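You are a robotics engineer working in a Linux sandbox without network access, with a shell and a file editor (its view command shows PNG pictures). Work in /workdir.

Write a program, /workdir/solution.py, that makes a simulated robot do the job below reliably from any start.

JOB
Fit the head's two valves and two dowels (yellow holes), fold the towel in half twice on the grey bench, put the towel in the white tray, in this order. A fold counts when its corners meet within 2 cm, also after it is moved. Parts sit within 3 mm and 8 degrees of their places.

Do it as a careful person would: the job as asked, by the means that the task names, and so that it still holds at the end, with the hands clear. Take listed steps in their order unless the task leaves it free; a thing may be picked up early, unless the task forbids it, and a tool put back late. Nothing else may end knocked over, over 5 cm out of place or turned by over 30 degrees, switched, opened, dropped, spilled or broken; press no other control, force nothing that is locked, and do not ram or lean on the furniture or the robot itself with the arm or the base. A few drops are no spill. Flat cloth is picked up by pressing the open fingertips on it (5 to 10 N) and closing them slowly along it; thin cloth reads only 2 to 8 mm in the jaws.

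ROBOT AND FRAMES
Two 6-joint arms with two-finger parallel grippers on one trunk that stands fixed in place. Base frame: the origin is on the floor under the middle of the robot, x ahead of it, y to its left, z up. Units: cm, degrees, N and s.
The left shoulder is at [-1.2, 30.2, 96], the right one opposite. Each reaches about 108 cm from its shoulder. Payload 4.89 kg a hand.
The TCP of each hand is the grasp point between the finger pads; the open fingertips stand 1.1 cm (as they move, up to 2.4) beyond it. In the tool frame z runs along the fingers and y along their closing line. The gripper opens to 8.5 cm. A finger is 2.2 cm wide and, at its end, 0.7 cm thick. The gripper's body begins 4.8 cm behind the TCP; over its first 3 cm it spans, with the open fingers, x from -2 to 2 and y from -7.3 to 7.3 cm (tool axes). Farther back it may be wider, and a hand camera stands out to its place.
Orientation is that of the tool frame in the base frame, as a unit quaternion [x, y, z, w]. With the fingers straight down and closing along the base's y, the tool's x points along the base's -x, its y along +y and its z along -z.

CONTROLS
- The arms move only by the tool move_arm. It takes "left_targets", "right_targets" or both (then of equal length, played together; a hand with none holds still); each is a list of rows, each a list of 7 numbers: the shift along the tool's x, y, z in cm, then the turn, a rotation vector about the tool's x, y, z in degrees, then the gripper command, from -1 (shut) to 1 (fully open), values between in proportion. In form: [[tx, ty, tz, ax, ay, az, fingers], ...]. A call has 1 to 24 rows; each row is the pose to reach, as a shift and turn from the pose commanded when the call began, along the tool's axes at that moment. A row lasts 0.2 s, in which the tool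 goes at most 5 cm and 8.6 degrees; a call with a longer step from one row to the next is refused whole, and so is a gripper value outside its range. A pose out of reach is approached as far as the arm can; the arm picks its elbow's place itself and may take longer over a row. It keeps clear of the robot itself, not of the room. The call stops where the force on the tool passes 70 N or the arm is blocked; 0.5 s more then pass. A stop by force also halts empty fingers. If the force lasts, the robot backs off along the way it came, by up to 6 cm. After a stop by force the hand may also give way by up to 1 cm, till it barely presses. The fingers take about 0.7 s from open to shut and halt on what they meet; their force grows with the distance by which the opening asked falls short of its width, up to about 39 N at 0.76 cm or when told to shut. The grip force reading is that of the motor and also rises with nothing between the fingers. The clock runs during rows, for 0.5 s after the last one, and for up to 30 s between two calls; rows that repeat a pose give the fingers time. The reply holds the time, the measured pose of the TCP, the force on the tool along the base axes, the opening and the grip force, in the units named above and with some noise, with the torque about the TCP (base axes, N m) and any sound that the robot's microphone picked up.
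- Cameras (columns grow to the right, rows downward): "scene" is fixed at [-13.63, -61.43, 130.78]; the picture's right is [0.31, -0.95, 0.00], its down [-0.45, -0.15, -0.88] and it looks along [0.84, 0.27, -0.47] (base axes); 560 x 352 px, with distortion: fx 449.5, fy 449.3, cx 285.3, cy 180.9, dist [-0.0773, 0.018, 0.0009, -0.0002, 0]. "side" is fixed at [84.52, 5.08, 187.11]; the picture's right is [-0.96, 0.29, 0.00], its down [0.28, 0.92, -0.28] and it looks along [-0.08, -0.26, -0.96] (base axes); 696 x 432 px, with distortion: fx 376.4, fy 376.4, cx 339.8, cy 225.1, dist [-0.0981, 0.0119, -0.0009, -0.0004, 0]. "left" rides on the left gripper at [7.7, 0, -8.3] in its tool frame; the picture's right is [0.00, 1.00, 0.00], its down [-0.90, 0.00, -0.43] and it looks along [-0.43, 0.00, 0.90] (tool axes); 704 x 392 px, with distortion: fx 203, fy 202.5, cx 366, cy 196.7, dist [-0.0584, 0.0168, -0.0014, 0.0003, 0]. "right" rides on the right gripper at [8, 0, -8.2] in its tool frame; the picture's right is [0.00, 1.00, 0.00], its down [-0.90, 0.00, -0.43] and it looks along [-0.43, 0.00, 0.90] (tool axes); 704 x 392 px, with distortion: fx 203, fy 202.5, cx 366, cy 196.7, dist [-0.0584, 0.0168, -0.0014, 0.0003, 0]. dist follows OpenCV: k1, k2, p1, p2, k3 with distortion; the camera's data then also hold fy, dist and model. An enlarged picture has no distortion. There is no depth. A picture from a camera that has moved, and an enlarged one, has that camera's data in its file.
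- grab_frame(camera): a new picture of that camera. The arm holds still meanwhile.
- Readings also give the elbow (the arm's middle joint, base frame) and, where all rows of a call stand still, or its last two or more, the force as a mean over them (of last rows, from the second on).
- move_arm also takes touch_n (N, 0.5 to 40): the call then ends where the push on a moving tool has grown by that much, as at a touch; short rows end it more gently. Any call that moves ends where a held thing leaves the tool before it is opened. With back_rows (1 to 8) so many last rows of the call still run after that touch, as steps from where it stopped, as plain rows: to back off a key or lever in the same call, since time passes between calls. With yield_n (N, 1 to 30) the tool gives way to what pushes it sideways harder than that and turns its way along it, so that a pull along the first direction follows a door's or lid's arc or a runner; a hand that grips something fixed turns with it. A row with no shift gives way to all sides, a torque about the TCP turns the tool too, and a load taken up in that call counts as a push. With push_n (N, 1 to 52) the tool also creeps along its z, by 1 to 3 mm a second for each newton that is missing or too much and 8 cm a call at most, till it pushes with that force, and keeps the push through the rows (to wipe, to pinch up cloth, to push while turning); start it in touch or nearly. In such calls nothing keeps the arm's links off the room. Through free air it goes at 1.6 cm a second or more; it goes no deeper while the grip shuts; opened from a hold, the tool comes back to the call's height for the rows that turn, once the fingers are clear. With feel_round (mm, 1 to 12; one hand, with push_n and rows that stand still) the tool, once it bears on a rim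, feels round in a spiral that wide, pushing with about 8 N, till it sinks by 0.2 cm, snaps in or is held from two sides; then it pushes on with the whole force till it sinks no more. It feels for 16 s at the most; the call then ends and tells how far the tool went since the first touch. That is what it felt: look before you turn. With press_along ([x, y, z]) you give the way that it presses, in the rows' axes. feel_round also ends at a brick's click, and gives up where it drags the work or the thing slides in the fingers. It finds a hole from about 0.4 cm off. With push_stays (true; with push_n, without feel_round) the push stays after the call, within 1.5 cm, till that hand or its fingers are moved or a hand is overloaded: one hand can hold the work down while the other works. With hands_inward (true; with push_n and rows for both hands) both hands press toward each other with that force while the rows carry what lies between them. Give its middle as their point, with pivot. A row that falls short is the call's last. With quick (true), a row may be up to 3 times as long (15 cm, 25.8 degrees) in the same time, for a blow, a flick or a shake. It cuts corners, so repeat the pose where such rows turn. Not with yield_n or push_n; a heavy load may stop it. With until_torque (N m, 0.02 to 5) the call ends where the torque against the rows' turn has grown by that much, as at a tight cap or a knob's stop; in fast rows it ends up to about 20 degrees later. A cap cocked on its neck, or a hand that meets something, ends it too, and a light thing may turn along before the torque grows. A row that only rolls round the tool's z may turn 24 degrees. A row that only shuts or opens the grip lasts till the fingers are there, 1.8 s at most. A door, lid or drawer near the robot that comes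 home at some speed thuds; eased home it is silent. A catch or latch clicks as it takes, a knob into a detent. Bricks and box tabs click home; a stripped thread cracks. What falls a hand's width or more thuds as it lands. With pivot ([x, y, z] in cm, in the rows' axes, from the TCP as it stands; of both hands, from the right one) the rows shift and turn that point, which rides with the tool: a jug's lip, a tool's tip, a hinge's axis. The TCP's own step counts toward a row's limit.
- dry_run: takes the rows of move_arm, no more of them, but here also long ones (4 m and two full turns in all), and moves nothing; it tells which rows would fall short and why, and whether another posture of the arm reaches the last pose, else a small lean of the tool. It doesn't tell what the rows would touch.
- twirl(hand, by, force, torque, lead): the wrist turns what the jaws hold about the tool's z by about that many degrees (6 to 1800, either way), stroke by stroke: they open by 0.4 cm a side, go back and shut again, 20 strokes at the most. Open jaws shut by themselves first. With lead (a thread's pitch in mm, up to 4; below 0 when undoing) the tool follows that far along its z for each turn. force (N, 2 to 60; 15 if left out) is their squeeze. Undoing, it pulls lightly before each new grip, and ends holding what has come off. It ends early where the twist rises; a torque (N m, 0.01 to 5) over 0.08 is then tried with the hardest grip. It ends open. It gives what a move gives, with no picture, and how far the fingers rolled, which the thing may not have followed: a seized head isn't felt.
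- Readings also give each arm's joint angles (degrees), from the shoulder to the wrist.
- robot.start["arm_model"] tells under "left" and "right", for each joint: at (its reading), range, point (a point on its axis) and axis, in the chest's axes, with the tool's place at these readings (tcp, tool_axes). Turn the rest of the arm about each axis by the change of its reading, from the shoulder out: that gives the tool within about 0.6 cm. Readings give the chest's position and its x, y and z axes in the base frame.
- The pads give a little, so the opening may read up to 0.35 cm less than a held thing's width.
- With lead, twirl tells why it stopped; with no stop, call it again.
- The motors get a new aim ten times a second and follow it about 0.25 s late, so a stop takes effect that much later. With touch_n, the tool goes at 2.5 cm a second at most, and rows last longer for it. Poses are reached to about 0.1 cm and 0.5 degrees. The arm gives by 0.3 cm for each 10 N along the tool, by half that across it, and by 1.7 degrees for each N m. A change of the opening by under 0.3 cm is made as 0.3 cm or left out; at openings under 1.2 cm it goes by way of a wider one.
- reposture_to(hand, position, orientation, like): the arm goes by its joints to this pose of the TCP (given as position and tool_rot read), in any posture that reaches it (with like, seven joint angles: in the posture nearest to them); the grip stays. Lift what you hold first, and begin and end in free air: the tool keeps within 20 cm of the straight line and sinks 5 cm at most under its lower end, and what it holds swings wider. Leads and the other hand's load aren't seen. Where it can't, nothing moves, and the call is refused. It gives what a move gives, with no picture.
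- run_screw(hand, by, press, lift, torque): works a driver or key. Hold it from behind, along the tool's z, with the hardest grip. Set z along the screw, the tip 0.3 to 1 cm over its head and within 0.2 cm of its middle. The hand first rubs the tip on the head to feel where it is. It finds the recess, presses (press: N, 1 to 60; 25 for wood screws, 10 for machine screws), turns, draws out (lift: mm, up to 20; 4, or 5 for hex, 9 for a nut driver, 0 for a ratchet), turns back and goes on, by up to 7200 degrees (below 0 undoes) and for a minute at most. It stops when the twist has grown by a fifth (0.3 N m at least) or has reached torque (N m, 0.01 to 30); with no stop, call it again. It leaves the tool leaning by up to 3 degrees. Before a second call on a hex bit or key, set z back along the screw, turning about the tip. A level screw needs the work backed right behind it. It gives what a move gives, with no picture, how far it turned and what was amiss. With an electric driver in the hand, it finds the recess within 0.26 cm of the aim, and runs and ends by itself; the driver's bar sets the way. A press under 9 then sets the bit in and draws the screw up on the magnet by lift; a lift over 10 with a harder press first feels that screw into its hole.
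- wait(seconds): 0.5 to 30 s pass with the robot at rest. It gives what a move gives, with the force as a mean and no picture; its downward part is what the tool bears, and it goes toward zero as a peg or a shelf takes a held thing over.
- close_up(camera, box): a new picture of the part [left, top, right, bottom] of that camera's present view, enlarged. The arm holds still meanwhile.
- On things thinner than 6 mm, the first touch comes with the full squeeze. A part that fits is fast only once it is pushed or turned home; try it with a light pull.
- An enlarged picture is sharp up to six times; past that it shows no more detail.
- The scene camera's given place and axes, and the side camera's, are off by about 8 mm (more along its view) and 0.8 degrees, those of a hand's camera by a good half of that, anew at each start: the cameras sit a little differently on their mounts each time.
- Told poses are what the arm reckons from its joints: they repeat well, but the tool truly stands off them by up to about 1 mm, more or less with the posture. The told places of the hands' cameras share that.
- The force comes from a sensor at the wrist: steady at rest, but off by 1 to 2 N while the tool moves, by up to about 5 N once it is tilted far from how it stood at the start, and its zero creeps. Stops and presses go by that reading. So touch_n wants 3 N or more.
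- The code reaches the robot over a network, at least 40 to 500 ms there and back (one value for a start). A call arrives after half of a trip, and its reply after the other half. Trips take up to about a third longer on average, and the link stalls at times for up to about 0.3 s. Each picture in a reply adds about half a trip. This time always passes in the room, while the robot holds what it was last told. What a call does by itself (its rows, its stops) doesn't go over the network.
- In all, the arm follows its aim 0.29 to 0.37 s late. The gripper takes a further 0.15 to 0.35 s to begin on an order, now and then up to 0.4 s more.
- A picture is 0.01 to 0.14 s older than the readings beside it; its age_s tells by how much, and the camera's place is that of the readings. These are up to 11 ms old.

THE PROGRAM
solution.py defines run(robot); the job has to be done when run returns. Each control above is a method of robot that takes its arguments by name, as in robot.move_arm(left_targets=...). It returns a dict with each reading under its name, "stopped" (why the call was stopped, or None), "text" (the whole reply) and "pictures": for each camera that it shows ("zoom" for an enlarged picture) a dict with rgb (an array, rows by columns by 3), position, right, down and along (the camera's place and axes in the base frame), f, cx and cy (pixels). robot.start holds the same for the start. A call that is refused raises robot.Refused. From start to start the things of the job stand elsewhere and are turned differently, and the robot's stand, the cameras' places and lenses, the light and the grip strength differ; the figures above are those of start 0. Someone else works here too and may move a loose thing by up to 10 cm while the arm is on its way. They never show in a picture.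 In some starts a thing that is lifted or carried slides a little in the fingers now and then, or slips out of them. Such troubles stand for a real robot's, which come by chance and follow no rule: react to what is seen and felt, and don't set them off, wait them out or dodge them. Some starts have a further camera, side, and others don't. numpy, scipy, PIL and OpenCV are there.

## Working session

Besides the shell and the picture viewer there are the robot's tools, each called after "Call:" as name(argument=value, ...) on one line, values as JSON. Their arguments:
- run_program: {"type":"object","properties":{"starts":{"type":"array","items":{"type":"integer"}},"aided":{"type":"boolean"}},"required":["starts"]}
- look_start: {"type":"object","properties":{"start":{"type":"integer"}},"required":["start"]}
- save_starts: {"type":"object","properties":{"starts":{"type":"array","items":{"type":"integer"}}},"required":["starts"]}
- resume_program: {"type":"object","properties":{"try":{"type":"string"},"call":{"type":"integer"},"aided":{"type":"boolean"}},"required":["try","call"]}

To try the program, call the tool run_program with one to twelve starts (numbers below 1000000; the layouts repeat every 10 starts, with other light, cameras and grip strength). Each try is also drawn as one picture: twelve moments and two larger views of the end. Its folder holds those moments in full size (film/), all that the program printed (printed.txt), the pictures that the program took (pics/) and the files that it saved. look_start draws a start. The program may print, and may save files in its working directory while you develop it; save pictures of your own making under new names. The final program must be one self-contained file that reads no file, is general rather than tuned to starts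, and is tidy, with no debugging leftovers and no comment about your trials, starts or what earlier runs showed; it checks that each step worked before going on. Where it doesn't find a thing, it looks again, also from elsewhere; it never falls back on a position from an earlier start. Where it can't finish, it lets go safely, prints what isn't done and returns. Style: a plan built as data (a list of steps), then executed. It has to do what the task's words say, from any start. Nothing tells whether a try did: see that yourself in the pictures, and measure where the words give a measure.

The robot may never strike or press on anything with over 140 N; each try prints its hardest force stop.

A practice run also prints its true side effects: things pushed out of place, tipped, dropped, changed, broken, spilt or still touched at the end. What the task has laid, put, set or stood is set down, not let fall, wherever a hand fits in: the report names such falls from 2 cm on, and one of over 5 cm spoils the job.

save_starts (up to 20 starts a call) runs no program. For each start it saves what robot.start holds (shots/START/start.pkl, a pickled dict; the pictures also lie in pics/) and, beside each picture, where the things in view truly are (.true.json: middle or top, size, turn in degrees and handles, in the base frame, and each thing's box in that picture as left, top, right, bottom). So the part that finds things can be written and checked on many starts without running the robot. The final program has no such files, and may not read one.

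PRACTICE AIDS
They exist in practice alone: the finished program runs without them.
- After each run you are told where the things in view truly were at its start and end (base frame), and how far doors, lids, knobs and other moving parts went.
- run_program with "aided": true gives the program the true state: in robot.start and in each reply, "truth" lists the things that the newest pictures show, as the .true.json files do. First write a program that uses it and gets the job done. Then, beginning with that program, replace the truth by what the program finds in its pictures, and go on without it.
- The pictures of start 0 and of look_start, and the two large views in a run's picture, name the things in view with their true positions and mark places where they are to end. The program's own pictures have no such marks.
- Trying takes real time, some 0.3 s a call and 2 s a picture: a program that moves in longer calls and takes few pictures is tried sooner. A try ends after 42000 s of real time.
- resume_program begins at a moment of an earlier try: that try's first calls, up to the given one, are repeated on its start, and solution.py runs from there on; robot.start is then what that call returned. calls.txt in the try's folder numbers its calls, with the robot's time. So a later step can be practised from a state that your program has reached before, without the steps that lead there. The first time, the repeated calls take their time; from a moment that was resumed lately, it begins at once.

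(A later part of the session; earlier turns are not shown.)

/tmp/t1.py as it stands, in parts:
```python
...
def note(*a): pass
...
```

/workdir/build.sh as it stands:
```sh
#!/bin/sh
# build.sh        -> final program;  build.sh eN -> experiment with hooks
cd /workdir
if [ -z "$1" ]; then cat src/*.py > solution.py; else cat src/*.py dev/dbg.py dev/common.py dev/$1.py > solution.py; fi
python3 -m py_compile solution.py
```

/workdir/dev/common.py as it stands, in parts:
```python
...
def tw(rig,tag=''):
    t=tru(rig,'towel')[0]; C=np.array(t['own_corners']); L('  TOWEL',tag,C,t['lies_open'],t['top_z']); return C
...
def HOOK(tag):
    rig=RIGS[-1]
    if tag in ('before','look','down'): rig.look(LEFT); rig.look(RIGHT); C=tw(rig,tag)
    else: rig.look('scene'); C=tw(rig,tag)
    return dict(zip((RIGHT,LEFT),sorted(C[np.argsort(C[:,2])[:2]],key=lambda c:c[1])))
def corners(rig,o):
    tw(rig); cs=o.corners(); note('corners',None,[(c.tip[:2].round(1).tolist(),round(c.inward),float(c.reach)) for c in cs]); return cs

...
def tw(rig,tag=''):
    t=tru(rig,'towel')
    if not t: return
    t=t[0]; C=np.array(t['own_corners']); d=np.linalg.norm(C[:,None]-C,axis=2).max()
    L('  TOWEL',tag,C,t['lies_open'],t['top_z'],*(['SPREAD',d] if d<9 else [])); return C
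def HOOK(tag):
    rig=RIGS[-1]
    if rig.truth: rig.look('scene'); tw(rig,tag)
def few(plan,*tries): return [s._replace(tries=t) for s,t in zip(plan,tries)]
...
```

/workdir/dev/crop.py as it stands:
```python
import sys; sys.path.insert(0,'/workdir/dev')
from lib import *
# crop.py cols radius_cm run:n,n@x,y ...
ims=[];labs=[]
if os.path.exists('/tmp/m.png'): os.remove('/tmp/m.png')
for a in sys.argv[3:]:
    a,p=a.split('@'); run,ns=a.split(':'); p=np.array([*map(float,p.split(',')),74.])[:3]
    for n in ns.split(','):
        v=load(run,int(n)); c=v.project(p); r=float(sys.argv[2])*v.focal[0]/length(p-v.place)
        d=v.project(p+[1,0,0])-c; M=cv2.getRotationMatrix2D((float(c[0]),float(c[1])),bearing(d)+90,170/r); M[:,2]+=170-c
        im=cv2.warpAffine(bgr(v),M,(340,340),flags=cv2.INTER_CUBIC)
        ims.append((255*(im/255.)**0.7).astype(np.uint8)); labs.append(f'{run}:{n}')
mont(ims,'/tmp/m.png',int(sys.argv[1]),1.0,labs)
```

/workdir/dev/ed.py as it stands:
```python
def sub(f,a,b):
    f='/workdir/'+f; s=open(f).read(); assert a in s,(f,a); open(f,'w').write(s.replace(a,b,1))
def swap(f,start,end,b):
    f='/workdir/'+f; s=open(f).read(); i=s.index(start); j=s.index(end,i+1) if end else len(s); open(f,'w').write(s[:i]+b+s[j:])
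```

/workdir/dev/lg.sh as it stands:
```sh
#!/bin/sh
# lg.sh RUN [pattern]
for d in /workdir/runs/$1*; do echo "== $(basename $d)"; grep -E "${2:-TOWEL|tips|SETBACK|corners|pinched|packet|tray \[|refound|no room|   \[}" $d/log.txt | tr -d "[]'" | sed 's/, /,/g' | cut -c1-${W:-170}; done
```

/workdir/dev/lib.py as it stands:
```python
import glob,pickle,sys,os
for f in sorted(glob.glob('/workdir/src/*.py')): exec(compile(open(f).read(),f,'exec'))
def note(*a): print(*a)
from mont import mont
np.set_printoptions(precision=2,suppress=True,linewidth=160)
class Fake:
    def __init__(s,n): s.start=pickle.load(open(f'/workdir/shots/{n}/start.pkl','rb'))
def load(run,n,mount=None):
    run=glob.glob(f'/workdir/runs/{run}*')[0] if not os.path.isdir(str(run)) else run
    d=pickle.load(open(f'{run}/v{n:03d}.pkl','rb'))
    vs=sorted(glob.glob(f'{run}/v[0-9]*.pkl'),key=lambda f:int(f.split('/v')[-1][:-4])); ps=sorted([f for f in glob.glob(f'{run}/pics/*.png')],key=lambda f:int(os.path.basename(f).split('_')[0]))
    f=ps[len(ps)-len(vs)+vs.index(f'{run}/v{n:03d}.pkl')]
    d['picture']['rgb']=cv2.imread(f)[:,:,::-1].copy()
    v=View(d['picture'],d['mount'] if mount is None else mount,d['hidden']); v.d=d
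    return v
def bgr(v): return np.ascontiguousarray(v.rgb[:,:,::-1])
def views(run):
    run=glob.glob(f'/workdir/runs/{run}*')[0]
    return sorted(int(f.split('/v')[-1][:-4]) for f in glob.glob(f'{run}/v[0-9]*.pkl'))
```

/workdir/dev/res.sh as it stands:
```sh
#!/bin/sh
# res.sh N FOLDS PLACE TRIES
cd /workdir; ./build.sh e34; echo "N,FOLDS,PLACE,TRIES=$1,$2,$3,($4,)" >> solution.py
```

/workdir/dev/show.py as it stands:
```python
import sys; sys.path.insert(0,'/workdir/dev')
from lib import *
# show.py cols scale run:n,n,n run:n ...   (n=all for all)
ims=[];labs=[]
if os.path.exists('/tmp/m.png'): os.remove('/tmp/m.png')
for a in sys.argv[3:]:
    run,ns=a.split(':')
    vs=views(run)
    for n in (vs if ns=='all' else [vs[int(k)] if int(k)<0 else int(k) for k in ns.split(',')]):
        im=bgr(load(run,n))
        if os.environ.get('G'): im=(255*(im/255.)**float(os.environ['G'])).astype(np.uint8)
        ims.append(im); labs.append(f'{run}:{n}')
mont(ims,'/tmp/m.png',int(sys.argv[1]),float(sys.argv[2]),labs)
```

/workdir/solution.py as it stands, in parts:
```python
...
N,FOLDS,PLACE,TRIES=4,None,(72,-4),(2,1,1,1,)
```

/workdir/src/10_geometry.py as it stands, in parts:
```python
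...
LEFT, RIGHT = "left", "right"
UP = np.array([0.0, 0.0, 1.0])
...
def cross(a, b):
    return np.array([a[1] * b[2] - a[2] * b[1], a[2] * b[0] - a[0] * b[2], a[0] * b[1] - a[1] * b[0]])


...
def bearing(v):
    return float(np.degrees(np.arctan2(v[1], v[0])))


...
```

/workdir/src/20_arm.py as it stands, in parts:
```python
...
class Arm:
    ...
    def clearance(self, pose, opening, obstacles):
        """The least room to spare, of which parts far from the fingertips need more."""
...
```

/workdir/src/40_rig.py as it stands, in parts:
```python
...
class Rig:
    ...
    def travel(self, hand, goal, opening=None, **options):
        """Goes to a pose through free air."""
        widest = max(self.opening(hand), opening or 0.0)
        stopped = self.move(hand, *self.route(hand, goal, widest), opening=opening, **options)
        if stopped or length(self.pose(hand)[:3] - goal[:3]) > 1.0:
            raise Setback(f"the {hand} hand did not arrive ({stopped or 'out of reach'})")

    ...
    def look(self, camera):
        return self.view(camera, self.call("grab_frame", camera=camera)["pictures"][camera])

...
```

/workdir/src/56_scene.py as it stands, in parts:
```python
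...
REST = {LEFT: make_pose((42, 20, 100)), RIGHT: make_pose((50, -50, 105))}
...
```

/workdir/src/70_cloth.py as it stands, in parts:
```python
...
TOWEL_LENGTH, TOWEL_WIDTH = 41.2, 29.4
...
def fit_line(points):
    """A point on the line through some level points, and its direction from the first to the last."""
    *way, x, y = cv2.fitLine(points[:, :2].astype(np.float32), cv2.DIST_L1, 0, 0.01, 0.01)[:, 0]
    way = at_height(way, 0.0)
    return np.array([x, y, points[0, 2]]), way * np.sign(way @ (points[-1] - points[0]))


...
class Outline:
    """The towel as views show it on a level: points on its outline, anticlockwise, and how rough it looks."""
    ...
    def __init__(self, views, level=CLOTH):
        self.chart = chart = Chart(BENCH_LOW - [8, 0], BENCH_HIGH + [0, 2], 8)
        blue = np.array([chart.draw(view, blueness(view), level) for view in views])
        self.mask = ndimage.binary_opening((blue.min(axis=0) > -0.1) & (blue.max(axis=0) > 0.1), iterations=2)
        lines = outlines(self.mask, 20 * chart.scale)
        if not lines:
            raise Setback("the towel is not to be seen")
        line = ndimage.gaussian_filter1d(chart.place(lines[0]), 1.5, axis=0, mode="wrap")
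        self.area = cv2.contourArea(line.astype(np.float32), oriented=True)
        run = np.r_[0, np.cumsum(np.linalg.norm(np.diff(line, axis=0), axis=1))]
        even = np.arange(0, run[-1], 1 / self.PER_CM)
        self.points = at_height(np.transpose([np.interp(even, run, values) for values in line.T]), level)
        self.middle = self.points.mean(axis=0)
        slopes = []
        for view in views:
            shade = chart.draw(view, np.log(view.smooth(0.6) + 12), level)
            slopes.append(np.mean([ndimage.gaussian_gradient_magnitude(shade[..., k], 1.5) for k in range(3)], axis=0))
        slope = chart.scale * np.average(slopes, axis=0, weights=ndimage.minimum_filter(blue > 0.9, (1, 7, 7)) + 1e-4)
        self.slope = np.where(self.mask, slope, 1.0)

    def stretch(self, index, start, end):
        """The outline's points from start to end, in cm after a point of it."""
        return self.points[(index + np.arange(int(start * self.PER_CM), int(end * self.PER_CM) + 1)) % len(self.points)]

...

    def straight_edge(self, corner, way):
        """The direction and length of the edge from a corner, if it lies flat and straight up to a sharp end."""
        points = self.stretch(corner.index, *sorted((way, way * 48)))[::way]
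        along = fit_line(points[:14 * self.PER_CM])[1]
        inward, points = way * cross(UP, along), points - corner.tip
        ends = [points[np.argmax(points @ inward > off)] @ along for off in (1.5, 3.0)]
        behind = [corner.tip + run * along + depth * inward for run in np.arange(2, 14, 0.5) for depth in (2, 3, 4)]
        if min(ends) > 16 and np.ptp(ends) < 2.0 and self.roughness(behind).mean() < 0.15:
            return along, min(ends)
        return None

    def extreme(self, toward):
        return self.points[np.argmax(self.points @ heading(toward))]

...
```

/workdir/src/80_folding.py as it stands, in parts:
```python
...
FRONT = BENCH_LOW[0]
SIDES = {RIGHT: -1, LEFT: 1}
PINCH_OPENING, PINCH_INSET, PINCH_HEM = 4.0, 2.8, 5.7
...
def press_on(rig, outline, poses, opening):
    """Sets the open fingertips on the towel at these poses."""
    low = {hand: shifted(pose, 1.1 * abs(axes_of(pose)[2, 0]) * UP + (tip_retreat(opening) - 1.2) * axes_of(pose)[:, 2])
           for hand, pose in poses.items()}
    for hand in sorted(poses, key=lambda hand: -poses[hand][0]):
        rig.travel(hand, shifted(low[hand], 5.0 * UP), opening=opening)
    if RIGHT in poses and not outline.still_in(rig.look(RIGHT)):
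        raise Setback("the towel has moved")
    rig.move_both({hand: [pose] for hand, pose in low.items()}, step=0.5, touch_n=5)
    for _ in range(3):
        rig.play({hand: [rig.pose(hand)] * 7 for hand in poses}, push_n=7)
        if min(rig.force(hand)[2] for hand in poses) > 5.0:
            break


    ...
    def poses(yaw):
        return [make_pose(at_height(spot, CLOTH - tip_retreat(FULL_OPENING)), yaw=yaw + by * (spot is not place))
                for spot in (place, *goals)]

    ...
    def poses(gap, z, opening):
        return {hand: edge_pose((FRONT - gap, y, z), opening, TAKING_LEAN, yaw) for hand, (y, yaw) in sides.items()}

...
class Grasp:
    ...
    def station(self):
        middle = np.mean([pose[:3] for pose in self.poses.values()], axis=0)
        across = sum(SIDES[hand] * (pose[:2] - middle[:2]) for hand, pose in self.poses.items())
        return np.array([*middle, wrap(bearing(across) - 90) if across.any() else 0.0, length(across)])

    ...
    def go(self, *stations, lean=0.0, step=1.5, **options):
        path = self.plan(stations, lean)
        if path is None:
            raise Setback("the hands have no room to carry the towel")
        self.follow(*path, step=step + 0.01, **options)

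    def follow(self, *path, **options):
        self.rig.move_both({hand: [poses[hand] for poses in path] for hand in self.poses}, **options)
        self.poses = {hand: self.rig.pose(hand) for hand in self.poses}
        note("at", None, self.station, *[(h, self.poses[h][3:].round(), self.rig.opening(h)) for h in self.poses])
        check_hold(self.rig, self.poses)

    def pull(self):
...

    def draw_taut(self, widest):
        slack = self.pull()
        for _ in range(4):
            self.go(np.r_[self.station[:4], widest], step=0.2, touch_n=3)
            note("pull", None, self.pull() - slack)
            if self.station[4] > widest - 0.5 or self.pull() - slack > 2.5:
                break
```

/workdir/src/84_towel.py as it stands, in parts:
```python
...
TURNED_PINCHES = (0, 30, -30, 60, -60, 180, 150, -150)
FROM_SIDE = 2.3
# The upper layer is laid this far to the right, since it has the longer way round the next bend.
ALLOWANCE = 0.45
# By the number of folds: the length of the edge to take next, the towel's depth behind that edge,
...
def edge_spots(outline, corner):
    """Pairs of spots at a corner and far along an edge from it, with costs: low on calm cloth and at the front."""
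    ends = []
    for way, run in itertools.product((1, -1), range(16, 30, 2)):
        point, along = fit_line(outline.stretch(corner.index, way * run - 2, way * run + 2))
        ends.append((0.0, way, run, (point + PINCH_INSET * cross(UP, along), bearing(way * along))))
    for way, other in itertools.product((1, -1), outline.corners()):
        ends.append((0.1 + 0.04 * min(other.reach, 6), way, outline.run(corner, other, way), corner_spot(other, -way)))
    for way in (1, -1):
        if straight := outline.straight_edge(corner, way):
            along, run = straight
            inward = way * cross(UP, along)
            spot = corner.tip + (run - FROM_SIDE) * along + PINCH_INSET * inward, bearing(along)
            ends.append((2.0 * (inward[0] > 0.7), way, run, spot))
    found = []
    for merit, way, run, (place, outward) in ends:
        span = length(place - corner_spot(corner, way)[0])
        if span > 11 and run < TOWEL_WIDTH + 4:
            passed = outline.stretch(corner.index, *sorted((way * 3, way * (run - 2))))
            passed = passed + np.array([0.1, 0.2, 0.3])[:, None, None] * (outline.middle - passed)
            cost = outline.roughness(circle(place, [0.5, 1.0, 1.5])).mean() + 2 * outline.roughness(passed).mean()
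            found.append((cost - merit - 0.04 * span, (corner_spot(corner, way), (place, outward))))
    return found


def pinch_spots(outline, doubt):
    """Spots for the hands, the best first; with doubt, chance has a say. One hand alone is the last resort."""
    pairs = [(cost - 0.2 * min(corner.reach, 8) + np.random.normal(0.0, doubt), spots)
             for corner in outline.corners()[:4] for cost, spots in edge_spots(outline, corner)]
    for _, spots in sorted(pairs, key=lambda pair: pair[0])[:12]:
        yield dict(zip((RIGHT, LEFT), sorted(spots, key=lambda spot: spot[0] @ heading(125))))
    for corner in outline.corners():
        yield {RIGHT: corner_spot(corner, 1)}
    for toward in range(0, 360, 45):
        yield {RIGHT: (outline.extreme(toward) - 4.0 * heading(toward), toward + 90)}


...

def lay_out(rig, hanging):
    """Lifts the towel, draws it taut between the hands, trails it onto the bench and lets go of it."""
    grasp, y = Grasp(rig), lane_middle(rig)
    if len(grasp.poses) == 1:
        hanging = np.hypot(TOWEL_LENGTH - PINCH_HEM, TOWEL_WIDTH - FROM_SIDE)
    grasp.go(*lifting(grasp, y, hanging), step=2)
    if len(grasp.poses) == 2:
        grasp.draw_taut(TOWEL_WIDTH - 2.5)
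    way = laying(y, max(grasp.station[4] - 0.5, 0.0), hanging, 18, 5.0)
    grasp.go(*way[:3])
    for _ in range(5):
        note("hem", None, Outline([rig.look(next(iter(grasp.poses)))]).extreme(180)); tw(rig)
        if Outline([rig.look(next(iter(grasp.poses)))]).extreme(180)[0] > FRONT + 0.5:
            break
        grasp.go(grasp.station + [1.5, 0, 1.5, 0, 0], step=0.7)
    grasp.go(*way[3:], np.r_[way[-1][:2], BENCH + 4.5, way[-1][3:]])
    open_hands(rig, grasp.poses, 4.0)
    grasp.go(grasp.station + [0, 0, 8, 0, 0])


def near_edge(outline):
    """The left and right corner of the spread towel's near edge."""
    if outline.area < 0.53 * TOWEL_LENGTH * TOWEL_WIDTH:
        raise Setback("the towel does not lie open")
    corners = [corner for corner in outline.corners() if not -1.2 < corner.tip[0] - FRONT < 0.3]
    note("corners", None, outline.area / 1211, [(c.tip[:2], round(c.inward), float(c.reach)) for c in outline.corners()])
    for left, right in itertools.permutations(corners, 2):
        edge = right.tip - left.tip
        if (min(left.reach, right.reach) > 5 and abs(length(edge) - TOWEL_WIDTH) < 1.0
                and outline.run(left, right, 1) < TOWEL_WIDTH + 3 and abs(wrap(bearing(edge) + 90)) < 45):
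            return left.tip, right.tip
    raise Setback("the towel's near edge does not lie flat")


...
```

View /tmp/m.png

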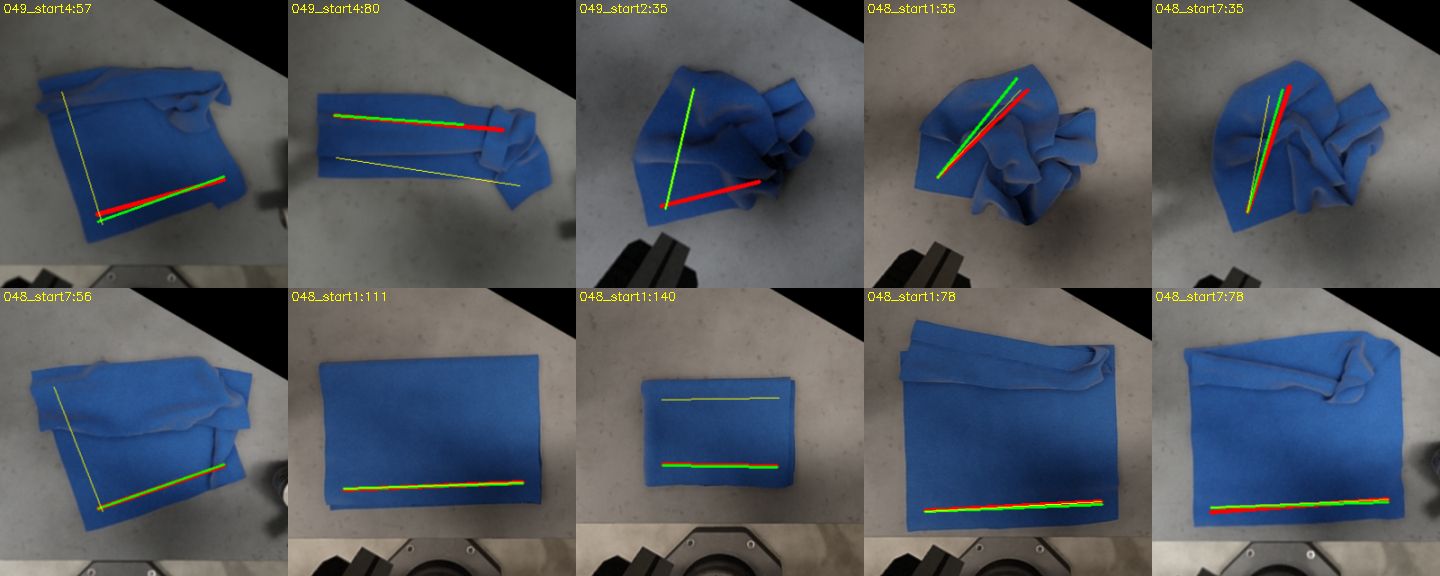

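```bash
cd /workdir/dev && python3 - <<'E'
from ed import *
swap('src/70_cloth.py','    def straight_edge','    def extreme(','''    def straight_edge(self, corner, way):
        """The direction and length of the edge from a corner, if it runs straight up to a sharp end."""
        points = self.stretch(corner.index, *sorted((way, way * 48)))[::way] - corner.tip
        point, along = fit_line(points[:14 * self.PER_CM])
        inward = way * cross(UP, along)
        ends = [points[np.argmax(points @ inward > off)] @ along for off in (1.5, 3.0)]
        return (along, min(ends)) if min(ends) > 16 and np.ptp(ends) < 2.0 and abs(point @ inward) < 0.8 else None

''')
sub('src/70_cloth.py',"self.area = cv2.contourArea(line.astype(np.float32), oriented=True)","self.openness = cv2.contourArea(line.astype(np.float32)) / (TOWEL_LENGTH * TOWEL_WIDTH)")
f='src/84_towel.py'
sub(f,"        if straight := outline.straight_edge(corner, way):\n","        straight = outline.openness > 0.37 and outline.straight_edge(corner, way)\n        if straight:\n")
sub(f,"outline.area < 0.53 * TOWEL_LENGTH * TOWEL_WIDTH","outline.openness < 0.53")
sub(f,"outline.area / 1211","outline.openness")
sub(f,'''        note("hem", None, Outline([rig.look(next(iter(grasp.poses)))]).extreme(180)); tw(rig)
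        if Outline([rig.look(next(iter(grasp.poses)))]).extreme(180)[0] > FRONT + 0.5:
''','''        hem = Outline([rig.look(next(iter(grasp.poses)))]).extreme(180)
        note("hem", None, hem)
        tw(rig)
        if hem[0] > FRONT + 0.5:
''')
E
cd ..; sed -i 's/TOWEL|tips/TOWEL|hem|pull|tips/' dev/lg.sh; dev/res.sh 4 None "(72,-4)" 2,1,1,1
```

```text
(no output)
```

Call:
resume_program(try="049_start4", call=51, aided=true)

```text
start 4: the program ran to its end; ended at 206 s after 40 calls; force stops 0; side effects: none; picture: runs/050_start4/film.png
truly, at the start (base frame, cm): scraped cylinder head middle [68.7, -32.7, 78.0], turned 25.0 degrees; big lapped valve middle [78.5, -69.7, 73.8], turned 129.0 degrees; small lapped valve middle [70.9, -66.8, 73.7], turned -114.0 degrees; dowel sleeve middle [66.5, -54.1, 77.6], turned -72.0 degrees; dowel sleeve middle [67.5, -57.3, 77.6], turned -72.0 degrees; towel middle [80.1, -4.1, 75.0], its own corners [[80.7, -8.8, 73.1], [91.7, -9.0, 76.1], [86.3, 2.3, 73.1], [65.4, 0.1, 73.1]], 32% lying open; grey bench top [83.4, -28.8, 73.0], turned -90.0 degrees; white tray top [96.7, -55.9, 73.4], turned -91.0 degrees; valve block middle [71.6, -54.3, 75.2], turned -72.0 degrees
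truly, at the end (base frame, cm): scraped cylinder head middle [68.7, -32.7, 78.0], turned 25.0 degrees; big lapped valve middle [78.5, -69.7, 73.8], turned 129.0 degrees; small lapped valve middle [70.9, -66.8, 73.7], turned -114.0 degrees; dowel sleeve middle [66.5, -54.1, 77.6], turned -72.0 degrees; dowel sleeve middle [67.5, -57.3, 77.6], turned -72.0 degrees; towel middle [77.2, -3.3, 73.9], its own corners [[80.7, 7.9, 73.2], [79.1, -9.9, 74.8], [62.6, -5.6, 73.1], [62.5, 11.1, 73.4]], 48% lying open; grey bench top [83.4, -28.8, 73.0], turned -90.0 degrees; white tray top [96.7, -55.9, 73.4], turned -91.0 degrees
spread the towel: the towel does not lie open
spread the towel: the left hand has no room at [65.  9. 79.]
```

```bash
cd /workdir; dev/lg.sh 050
```

```text
== 050_start4
  TOWEL  60.3,2.2,73.1,65.2,-16.0,73.2,79.6,-17.7,73.1,80.9,8.5,73.6 0.42 79.6
13 150s pinched right,73.22,-0.7,-0.1,6.7,0.24 left,73.17,1.2,-1.0,6.0,0.24
18 163s pull 2.15
21 168s pull 3.45
25 177s hem 59.82,-10.32,73.2
  TOWEL  68.0,8.9,100.9,68.4,-10.7,102.4,61.5,-5.3,73.1,61.8,11.4,73.4 0.2 105.1
  TOWEL  80.7,7.9,73.2,79.1,-9.9,74.8,62.6,-5.6,73.1,62.5,11.1,73.4 0.48 77.6
36 202s SETBACK Setback(the towel does not lie open) 
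37 204s SETBACK Setback(the left hand has no room at 65.  9. 79.) 
```

```bash
cd /workdir && W=230 dev/lg.sh 050 "spots| at "; G=0.8 python3 dev/show.py 3 0.75 050:25,-3,-1
```

```text
== 050_start4
7 130s spots {right: 69.53,-16.79,73.2,301.15,left: 64.75,0.85,73.2,107.17} {right: 69.53,-16.79,73.2,0.0,-0.0,121.15,left: 64.75,0.85,73.2,-0.0,0.0,-72.83}
15 158s at 65.35,-3.76,112.52,0.03,18.18 right,-2.0,3.0,90.0,0.2 left,7.0,-0.0,-90.0,0.24
17 162s at 65.34,-3.8,112.55,-0.09,20.63 right,-2.0,3.0,90.0,0.2 left,19.0,4.0,-90.0,0.24
20 166s at 65.38,-3.8,112.55,-0.14,20.92 right,-2.0,3.0,90.0,0.2 left,20.0,4.0,-90.0,0.24
24 177s at 69.27,-3.79,103.45,0.0,20.53 right,-2.0,3.0,90.0,0.2 left,25.0,9.0,-90.0,0.24
27 184s at 80.8,-3.83,77.44,0.29,20.33 right,-2.0,-3.0,90.0,0.2 left,57.0,19.0,-90.0,0.24
29 188s at 80.79,-3.84,85.45,0.07,20.41 right,-2.0,3.0,90.0,4.0 left,57.0,19.0,-90.0,4.05
37 204s spots {right: 64.9,-9.39,73.2,267.22,left: 65.37,8.58,73.2,88.36} {right: 64.9,-9.39,73.2,-0.0,-0.0,87.22,left: 65.37,8.58,73.2,0.0,0.0,-91.64}
37 204s SETBACK Setback(the left hand has no room at 65.  9. 79.) 
```

View /tmp/m.png

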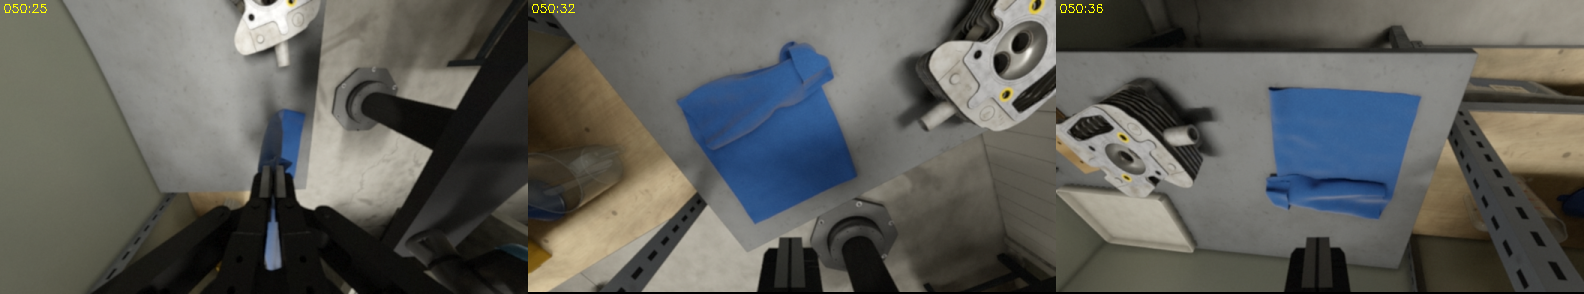

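```bash
cd /workdir
cd dev && python3 - <<'E'
from ed import *
f='src/80_folding.py'
sub(f,'''    for hand in sorted(poses, key=lambda hand: -poses[hand][0]):
''','''    order = sorted(poses, key=lambda hand: 4 * SIDES[hand] - poses[hand][0])
    if order[0] == LEFT:
        rig.travel(RIGHT, REST[RIGHT])
    for hand in order:
''')
swap(f,'    def draw_taut',None,'''    def draw_taut(self):
        """Moves the hands apart till the cloth between them pulls, and tells their span."""
        slack, widest = self.pull(), TOWEL_WIDTH - 1.5
        for _ in range(4):
            self.go(np.r_[self.station[:4], widest], step=0.2, touch_n=3)
            if self.station[4] > widest - 0.5 or self.pull() - slack > 1.8:
                break
        note("pull", None, self.station[4])
        return self.station[4]

    def untwist(self, hand):
        """Turns a hand half round in case it holds a flap the wrong way round. Tells whether that gave more span."""
        span, turned = self.station[4], np.r_[np.zeros(5), 180.0 * SIDES[hand]]
        self.go(self.station - [0, 0, 0, 0, 3.5])
        if any(self.rig.clearance(hand, self.poses[hand] + part * turned, 2.0) < 1.0 for part in np.linspace(0, 1, 19)):
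            turned *= 0
        self.follow({**self.poses, hand: self.poses[hand] + turned})
        if self.draw_taut() > span - 0.5:
            return self.station[4] > span + 0.5
        self.follow({**self.poses, hand: self.poses[hand] - turned})
        self.draw_taut()
        return False


''')
f='src/84_towel.py'
swap(f,'''    for way in (1, -1):
        straight''','    found = []','')
sub(f,"with costs: low on calm cloth and at the front.","with costs that are low on calm cloth.")
swap(f,'def pinch_spots','    for _, spots in sorted','''def front_spots(outline, corner):
    """The pair of spots at the ends of a near edge, where they would catch a flap that lies over it, and its cost."""
    way = 1 if corner.inward < 0 else -1
    straight = outline.openness > FAIRLY_OPEN and outline.straight_edge(corner, way)
    if not straight or way * straight[0][1] > -0.7:
        return []
    along, run = straight
    start, from_end = corner.tip + PINCH_INSET * way * cross(UP, along), np.clip((TOWEL_WIDTH - run) / 2, 2.0, 3.3)
    return [(-3.0, ((start + from_end * along, bearing(-along)), (start + (run - from_end) * along, bearing(along))))]


def pinch_spots(outline, doubt):
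    """Spots for the hands, the best first; with doubt, chance has a say. One hand alone is the last resort."""
    pairs = [(cost - 0.2 * min(corner.reach, 8) + np.random.normal(0.0, doubt), spots)
             for corner in outline.corners()[:4]
             for cost, spots in edge_spots(outline, corner) + front_spots(outline, corner)]
''')
sub(f,"FROM_SIDE = 2.3\n","FROM_SIDE = 2.3\nFAIRLY_OPEN = 0.37\n")
sub(f,"def lay_out(rig, hanging):","def lay_out(rig, hanging, lay_flat=False):")
sub(f,'''    if len(grasp.poses) == 2:
        grasp.draw_taut(TOWEL_WIDTH - 2.5)
''','''    span = grasp.station[4]
    if len(grasp.poses) == 2 and grasp.draw_taut() > span + 1.6 and lay_flat:
        any(grasp.untwist(hand) for hand in SIDES)
    HOOK("hanging")
''')
sub(f,"    lay_out(rig, hanging)\n","    lay_out(rig, hanging, outline.openness > FAIRLY_OPEN)\n")
E
cd ..; dev/res.sh 4 None "(72,-4)" 2,1,1,1
```

```text
(no output)
```

Call:
resume_program(try="049_start4", call=51, aided=true)

```text
start 4: the program ran to its end; ended at 465 s after 143 calls; force stops 0; side effects: none; picture: runs/051_start4/film.png
truly, at the start (base frame, cm): scraped cylinder head middle [68.7, -32.7, 78.0], turned 25.0 degrees; big lapped valve middle [78.5, -69.7, 73.8], turned 129.0 degrees; small lapped valve middle [70.9, -66.8, 73.7], turned -114.0 degrees; dowel sleeve middle [66.5, -54.1, 77.6], turned -72.0 degrees; dowel sleeve middle [67.5, -57.3, 77.6], turned -72.0 degrees; towel middle [80.1, -4.1, 75.0], its own corners [[80.7, -8.8, 73.1], [91.7, -9.0, 76.1], [86.3, 2.3, 73.1], [65.4, 0.1, 73.1]], 32% lying open; grey bench top [83.4, -28.8, 73.0], turned -90.0 degrees; white tray top [96.7, -55.9, 73.4], turned -91.0 degrees; valve block middle [71.6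, -54.3, 75.2], turned -72.0 degrees
truly, at the end (base frame, cm): scraped cylinder head middle [68.7, -32.7, 78.0], turned 25.0 degrees; big lapped valve middle [78.5, -69.7, 73.8], turned 129.0 degrees; small lapped valve middle [70.9, -66.8, 73.7], turned -114.0 degrees; dowel sleeve middle [67.5, -57.3, 77.6], turned -72.0 degrees; towel middle [96.3, -55.4, 73.7], its own corners [[88.9, -45.6, 73.8], [89.2, -45.5, 74.0], [89.7, -45.0, 74.2], [89.8, -45.4, 73.5]], 26% lying open; grey bench top [83.4, -28.8, 73.0], turned -90.0 degrees; white tray top [96.7, -55.9, 73.4], turned -91.0 degrees; white tray middle [96.7, -55.9, 74.4], turned -91.0 degrees; valve block middle [71.6, -54.3, 75.2], turned -72.0 degrees
```

```bash
cd /workdir; dev/lg.sh 051
```

```text
== 051_start4
  TOWEL  60.3,2.2,73.1,65.2,-16.0,73.2,79.6,-17.7,73.1,80.9,8.5,73.6 0.42 79.6
13 150s pinched right,73.18,-0.5,2.0,7.8,0.29 left,73.25,-0.4,-1.8,8.4,0.24
24 171s pull 19.13
31 188s pull 22.64
  TOWEL hanging 63.4,9.1,111.7,68.3,-16.0,110.9,64.8,-18.9,77.2,65.4,10.4,76.8 0.06 114.0
35 196s hem 56.18,-6.86,73.2
  TOWEL  67.6,9.1,102.3,72.1,-15.8,102.0,55.6,-18.6,72.0,57.6,10.9,73.4 0.34 105.1
37 198s hem 62.52,-23.0,73.2
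  TOWEL  69.2,9.1,103.7,73.7,-15.8,103.4,62.5,-18.8,73.1,63.8,10.7,73.3 0.22 106.5
  TOWEL  79.5,11.3,73.1,84.7,-13.0,74.0,63.2,-18.9,73.1,63.8,10.7,73.4 0.56 76.1
48 224s corners 0.56 63.3,-18.96,47,26.5,63.86,10.71,-48,21.0,85.47,-18.99,133,3.25,87.13,10.81,-135,2.25
48 224s corners 0.56 63.3,-18.96,47,26.5,63.86,10.71,-48,21.0,85.47,-18.99,133,3.25,87.13,10.81,-135,2.25
  TOWEL taken 70.6,12.0,73.1,76.2,-12.1,73.8,55.3,-18.4,74.6,55.2,10.9,74.6 0.57 76.0
73 299s tips 62.68,11.36,73.2,64.24,-18.03,73.2
  TOWEL  62.3,11.3,73.5,64.2,-17.5,73.1,67.8,-18.8,81.4,67.7,10.5,81.4 0.51 81.4
  TOWEL  62.3,11.5,73.4,63.8,-17.6,73.1,63.9,-18.5,73.2,62.1,10.9,73.8 0.51 73.8
83 323s packet 82.77,12.6,62.21,11.18,64.05,-18.41,84.33,-17.28 0.01,0.25,-0.29,0.52 -0.18 0.18 0.0
83 323s packet 82.77,12.6,62.21,11.18,64.05,-18.41,84.33,-17.28 0.01,0.25,-0.29,0.52 -0.18 0.18 0.0
  TOWEL taken 54.8,-13.6,74.8,83.8,-14.5,73.1,84.5,-14.5,73.2,55.1,-13.9,74.7 0.51 74.8
102 372s tips 62.3,6.86,73.2,62.3,-14.13,73.2
  TOWEL  67.6,-14.1,81.6,62.6,-13.5,73.3,62.3,-14.1,73.1,68.0,-14.4,81.5 0.28 81.6
  TOWEL  61.8,-14.0,73.5,61.6,-13.4,73.3,61.5,-14.0,73.1,62.4,-14.3,73.9 0.26 74.6 SPREAD 1.35
112 396s packet 76.87,6.36,62.13,6.58,61.5,-14.38,76.38,-14.37 0.04,0.36,0.18,0.14 -0.3 0.16 0.0
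112 396s packet 76.87,6.36,62.13,6.58,61.5,-14.38,76.38,-14.37 0.04,0.36,0.18,0.14 -0.3 0.16 0.0
  TOWEL taken 75.5,-11.2,73.5,75.0,-11.4,73.3,75.5,-11.5,73.1,75.8,-10.5,73.9 0.26 74.7 SPREAD 1.35
130 442s tray 0.63,0.54,0.4,0.66
  TOWEL  88.9,-45.6,73.8,89.2,-45.5,74.0,89.7,-45.0,74.2,89.8,-45.4,73.5 0.26 75.0 SPREAD 1.08
141 465s packet 89.28,-65.85,103.72,-66.25,104.02,-45.77,89.3,-45.19 -0.26,-0.12,0.03,0.06 -0.32 0.15 0.0
```

```bash
cd /workdir && sed -i 's/outline.openness < 0.53/outline.openness < 0.45/' src/84_towel.py
cat > dev/e35.py <<'E'
PLAN=PLAN[:8]
E
cat > dev/e36.py <<'E'
PLAN=PLAN[:8]+few(PLAN[8:],4,2,2,2)
E
./build.sh e35
```

```text
(no output)
```

Call:
run_program(starts=[24,26,33,38], aided=true)

```text
start 24: the program ran to its end; ended at 433 s after 235 calls; force stops 0; side effects: none; picture: runs/052_start24/film.png
truly, at the start (base frame, cm): scraped cylinder head middle [68.7, -32.7, 78.0], turned 25.0 degrees; big lapped valve middle [78.5, -69.7, 73.8], turned 129.0 degrees; small lapped valve middle [70.9, -66.8, 73.7], turned -114.0 degrees; dowel sleeve middle [66.5, -54.1, 77.6], turned -72.0 degrees; dowel sleeve middle [67.5, -57.3, 77.6], turned -72.0 degrees; towel middle [80.1, -4.1, 75.0], its own corners [[80.7, -8.8, 73.1], [91.7, -9.0, 76.1], [86.3, 2.3, 73.1], [65.4, 0.1, 73.1]], 32% lying open; grey bench top [83.4, -28.8, 73.0], turned -90.0 degrees; white tray top [96.7, -55.9, 73.4], turned -91.0 degrees
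truly, at the end (base frame, cm): scraped cylinder head middle [68.8, -32.7, 78.0], turned 25.0 degrees; big lapped valve middle [69.3, -32.6, 77.8], turned -123.0 degrees; small lapped valve middle [70.4, -35.4, 77.7], turned 27.0 degrees; dowel sleeve middle [73.6, -36.2, 83.2], turned -11.0 degrees; dowel sleeve middle [65.7, -31.6, 83.2], turned 48.0 degrees; towel middle [80.1, -4.1, 75.0], its own corners [[80.7, -8.8, 73.1], [91.7, -9.0, 76.1], [86.3, 2.3, 73.1], [65.4, 0.1, 73.1]], 32% lying open; grey bench top [83.4, -28.8, 73.0], turned -90.0 degrees; white tray top [96.7, -55.9, 73.4], turned -91.0 degrees; valve block middle [71.6, -54.3, 75.2], turned -72.0 degrees
set the second valve into its guide: no part is where one seemed to be

start 26: the program ran to its end; ended at 622 s after 324 calls; force stops 0; side effects: clean exhaust on the floor; picture: runs/052_start26/film.png
truly, at the start (base frame, cm): scraped cylinder head middle [70.4, -42.0, 78.0], turned -14.0 degrees; big lapped valve middle [76.3, -59.1, 73.8], turned -70.0 degrees; small lapped valve middle [62.7, -59.8, 73.7], turned 86.0 degrees; dowel sleeve middle [68.7, -65.1, 77.6], turned -93.0 degrees; dowel sleeve middle [68.5, -68.5, 77.6], turned -93.0 degrees; towel middle [76.1, -12.8, 74.9], its own corners [[75.7, -16.2, 73.1], [83.9, -20.7, 75.8], [84.2, -5.9, 73.1], [63.2, -5.2, 73.1]], 29% lying open; grey bench top [83.5, -28.8, 73.0], turned -90.0 degrees; white tray top [94.6, -52.8, 73.4], turned -91.0 degrees
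truly, at the end (base frame, cm): scraped cylinder head middle [70.4, -42.0, 78.0], turned -14.0 degrees; big lapped valve middle [70.9, -42.2, 77.8], turned 119.0 degrees; small lapped valve middle [-10.7, -38.4, 0.7], turned 171.0 degrees; dowel sleeve middle [68.7, -65.1, 77.6], turned -93.0 degrees; dowel sleeve middle [68.5, -68.5, 77.6], turned -93.0 degrees; towel middle [76.1, -12.8, 74.9], its own corners [[75.7, -16.2, 73.1], [83.9, -20.7, 75.8], [84.2, -5.9, 73.1], [63.2, -5.2, 73.1]], 29% lying open; grey bench top [83.5, -28.8, 73.0], turned -90.0 degrees; white tray top [94.6, -52.8, 73.4], turned -91.0 degrees; valve block middle [73.4, -67.1, 75.2], turned -93.0 degrees
set the first valve into its guide: the right hand did not arrive (stopped in row 5 (right hand): the held thing left the tool; the commanded pose is now the measured one)
set the second valve into its guide: no part is where one seemed to be
set the second valve into its guide: no part is where one seemed to be
set the second valve into its guide: no part is where one seemed to be
set the second valve into its guide: no part is where one seemed to be
set the second valve into its guide: no part is where one seemed to be
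set the second valve into its guide: no part is where one seemed to be
not done: set the second valve into its guide
not done: press the second valve home
not done: set the first dowel into its hole
not done: press the first dowel home
not done: set the second dowel into its hole
not done: press the second dowel home

start 33: the program ran to its end; ended at 466 s after 253 calls; force stops 0; side effects: none; picture: runs/052_start33/film.png
truly, at the start (base frame, cm): scraped cylinder head middle [72.7, -37.9, 78.0], turned -70.0 degrees; big lapped valve middle [72.6, -72.2, 73.8], turned -55.0 degrees; small lapped valve middle [71.4, -58.5, 73.7], turned 133.0 degrees; dowel sleeve middle [61.5, -53.4, 77.6], turned -90.0 degrees; dowel sleeve middle [61.5, -56.8, 77.6], turned -90.0 degrees; towel middle [77.8, -14.3, 74.7], its own corners [[75.9, -19.8, 73.1], [87.4, -20.1, 76.1], [87.9, -2.1, 73.5], [63.0, -10.3, 73.1]], 34% lying open; grey bench top [83.4, -28.8, 73.0], turned -90.0 degrees; white tray top [95.7, -53.8, 73.4], turned -90.0 degrees; valve block middle [66.3, -55.1, 75.2], turned -90.0 degrees
truly, at the end (base frame, cm): scraped cylinder head middle [72.9, -37.8, 78.0], turned -70.0 degrees; big lapped valve middle [99.4, -23.5, 73.8], turned -22.0 degrees; small lapped valve middle [70.1, -39.2, 77.7], turned 39.0 degrees; dowel sleeve middle [61.5, -53.4, 77.6], turned -90.0 degrees; dowel sleeve middle [61.5, -56.8, 77.6], turned -90.0 degrees; towel middle [77.8, -14.3, 74.7], its own corners [[75.9, -19.8, 73.1], [87.4, -20.1, 76.1], [87.9, -2.1, 73.5], [63.0, -10.3, 73.1]], 34% lying open; grey bench top [83.4, -28.8, 73.0], turned -90.0 degrees; white tray top [95.7, -53.8, 73.4], turned -90.0 degrees; valve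 block middle [66.3, -55.1, 75.2], turned -90.0 degrees
set the second valve into its guide: the head has moved
set the second valve into its guide: the head has moved
set the second valve into its guide: the head has moved
set the second valve into its guide: the head has moved
set the second valve into its guide: the head has moved
set the second valve into its guide: the head has moved
not done: set the second valve into its guide
not done: press the second valve home
not done: set the first dowel into its hole
not done: press the first dowel home
not done: set the second dowel into its hole
not done: press the second dowel home

start 38: the program ran to its end; ended at 443 s after 227 calls; force stops 0; side effects: none; picture: runs/052_start38/film.png
truly, at the start (base frame, cm): scraped cylinder head middle [71.2, -43.4, 78.0], turned -162.0 degrees; big lapped valve middle [63.7, -71.4, 73.8], turned 120.0 degrees; small lapped valve middle [57.3, -61.9, 73.3], turned 70.0 degrees; dowel sleeve middle [71.7, -60.0, 77.6], turned -95.0 degrees; dowel sleeve middle [71.4, -63.4, 77.6], turned -95.0 degrees; towel middle [72.9, -8.4, 74.8], its own corners [[71.3, -12.4, 73.1], [81.4, -16.8, 75.7], [85.6, -1.4, 73.1], [61.6, 1.9, 73.1]], 33% lying open; grey bench top [83.4, -28.8, 73.0], turned -90.0 degrees; white tray top [96.8, -51.6, 73.4], turned -92.0 degrees
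truly, at the end (base frame, cm): scraped cylinder head middle [70.9, -43.1, 78.0], turned -161.0 degrees; big lapped valve middle [70.4, -43.3, 77.7], turned 30.0 degrees; small lapped valve middle [69.6, -40.4, 77.7], turned 136.0 degrees; dowel sleeve middle [66.4, -39.2, 83.2], turned -66.0 degrees; dowel sleeve middle [73.8, -44.6, 83.2], turned -148.0 degrees; towel middle [72.9, -8.4, 74.8], its own corners [[71.3, -12.4, 73.1], [81.4, -16.8, 75.7], [85.6, -1.4, 73.1], [61.6, 1.9, 73.1]], 33% lying open; grey bench top [83.4, -28.8, 73.0], turned -90.0 degrees; white tray top [96.8, -51.6, 73.4], turned -92.0 degrees; valve block middle [76.3, -62.2, 75.2], turned -95.0 degrees
```

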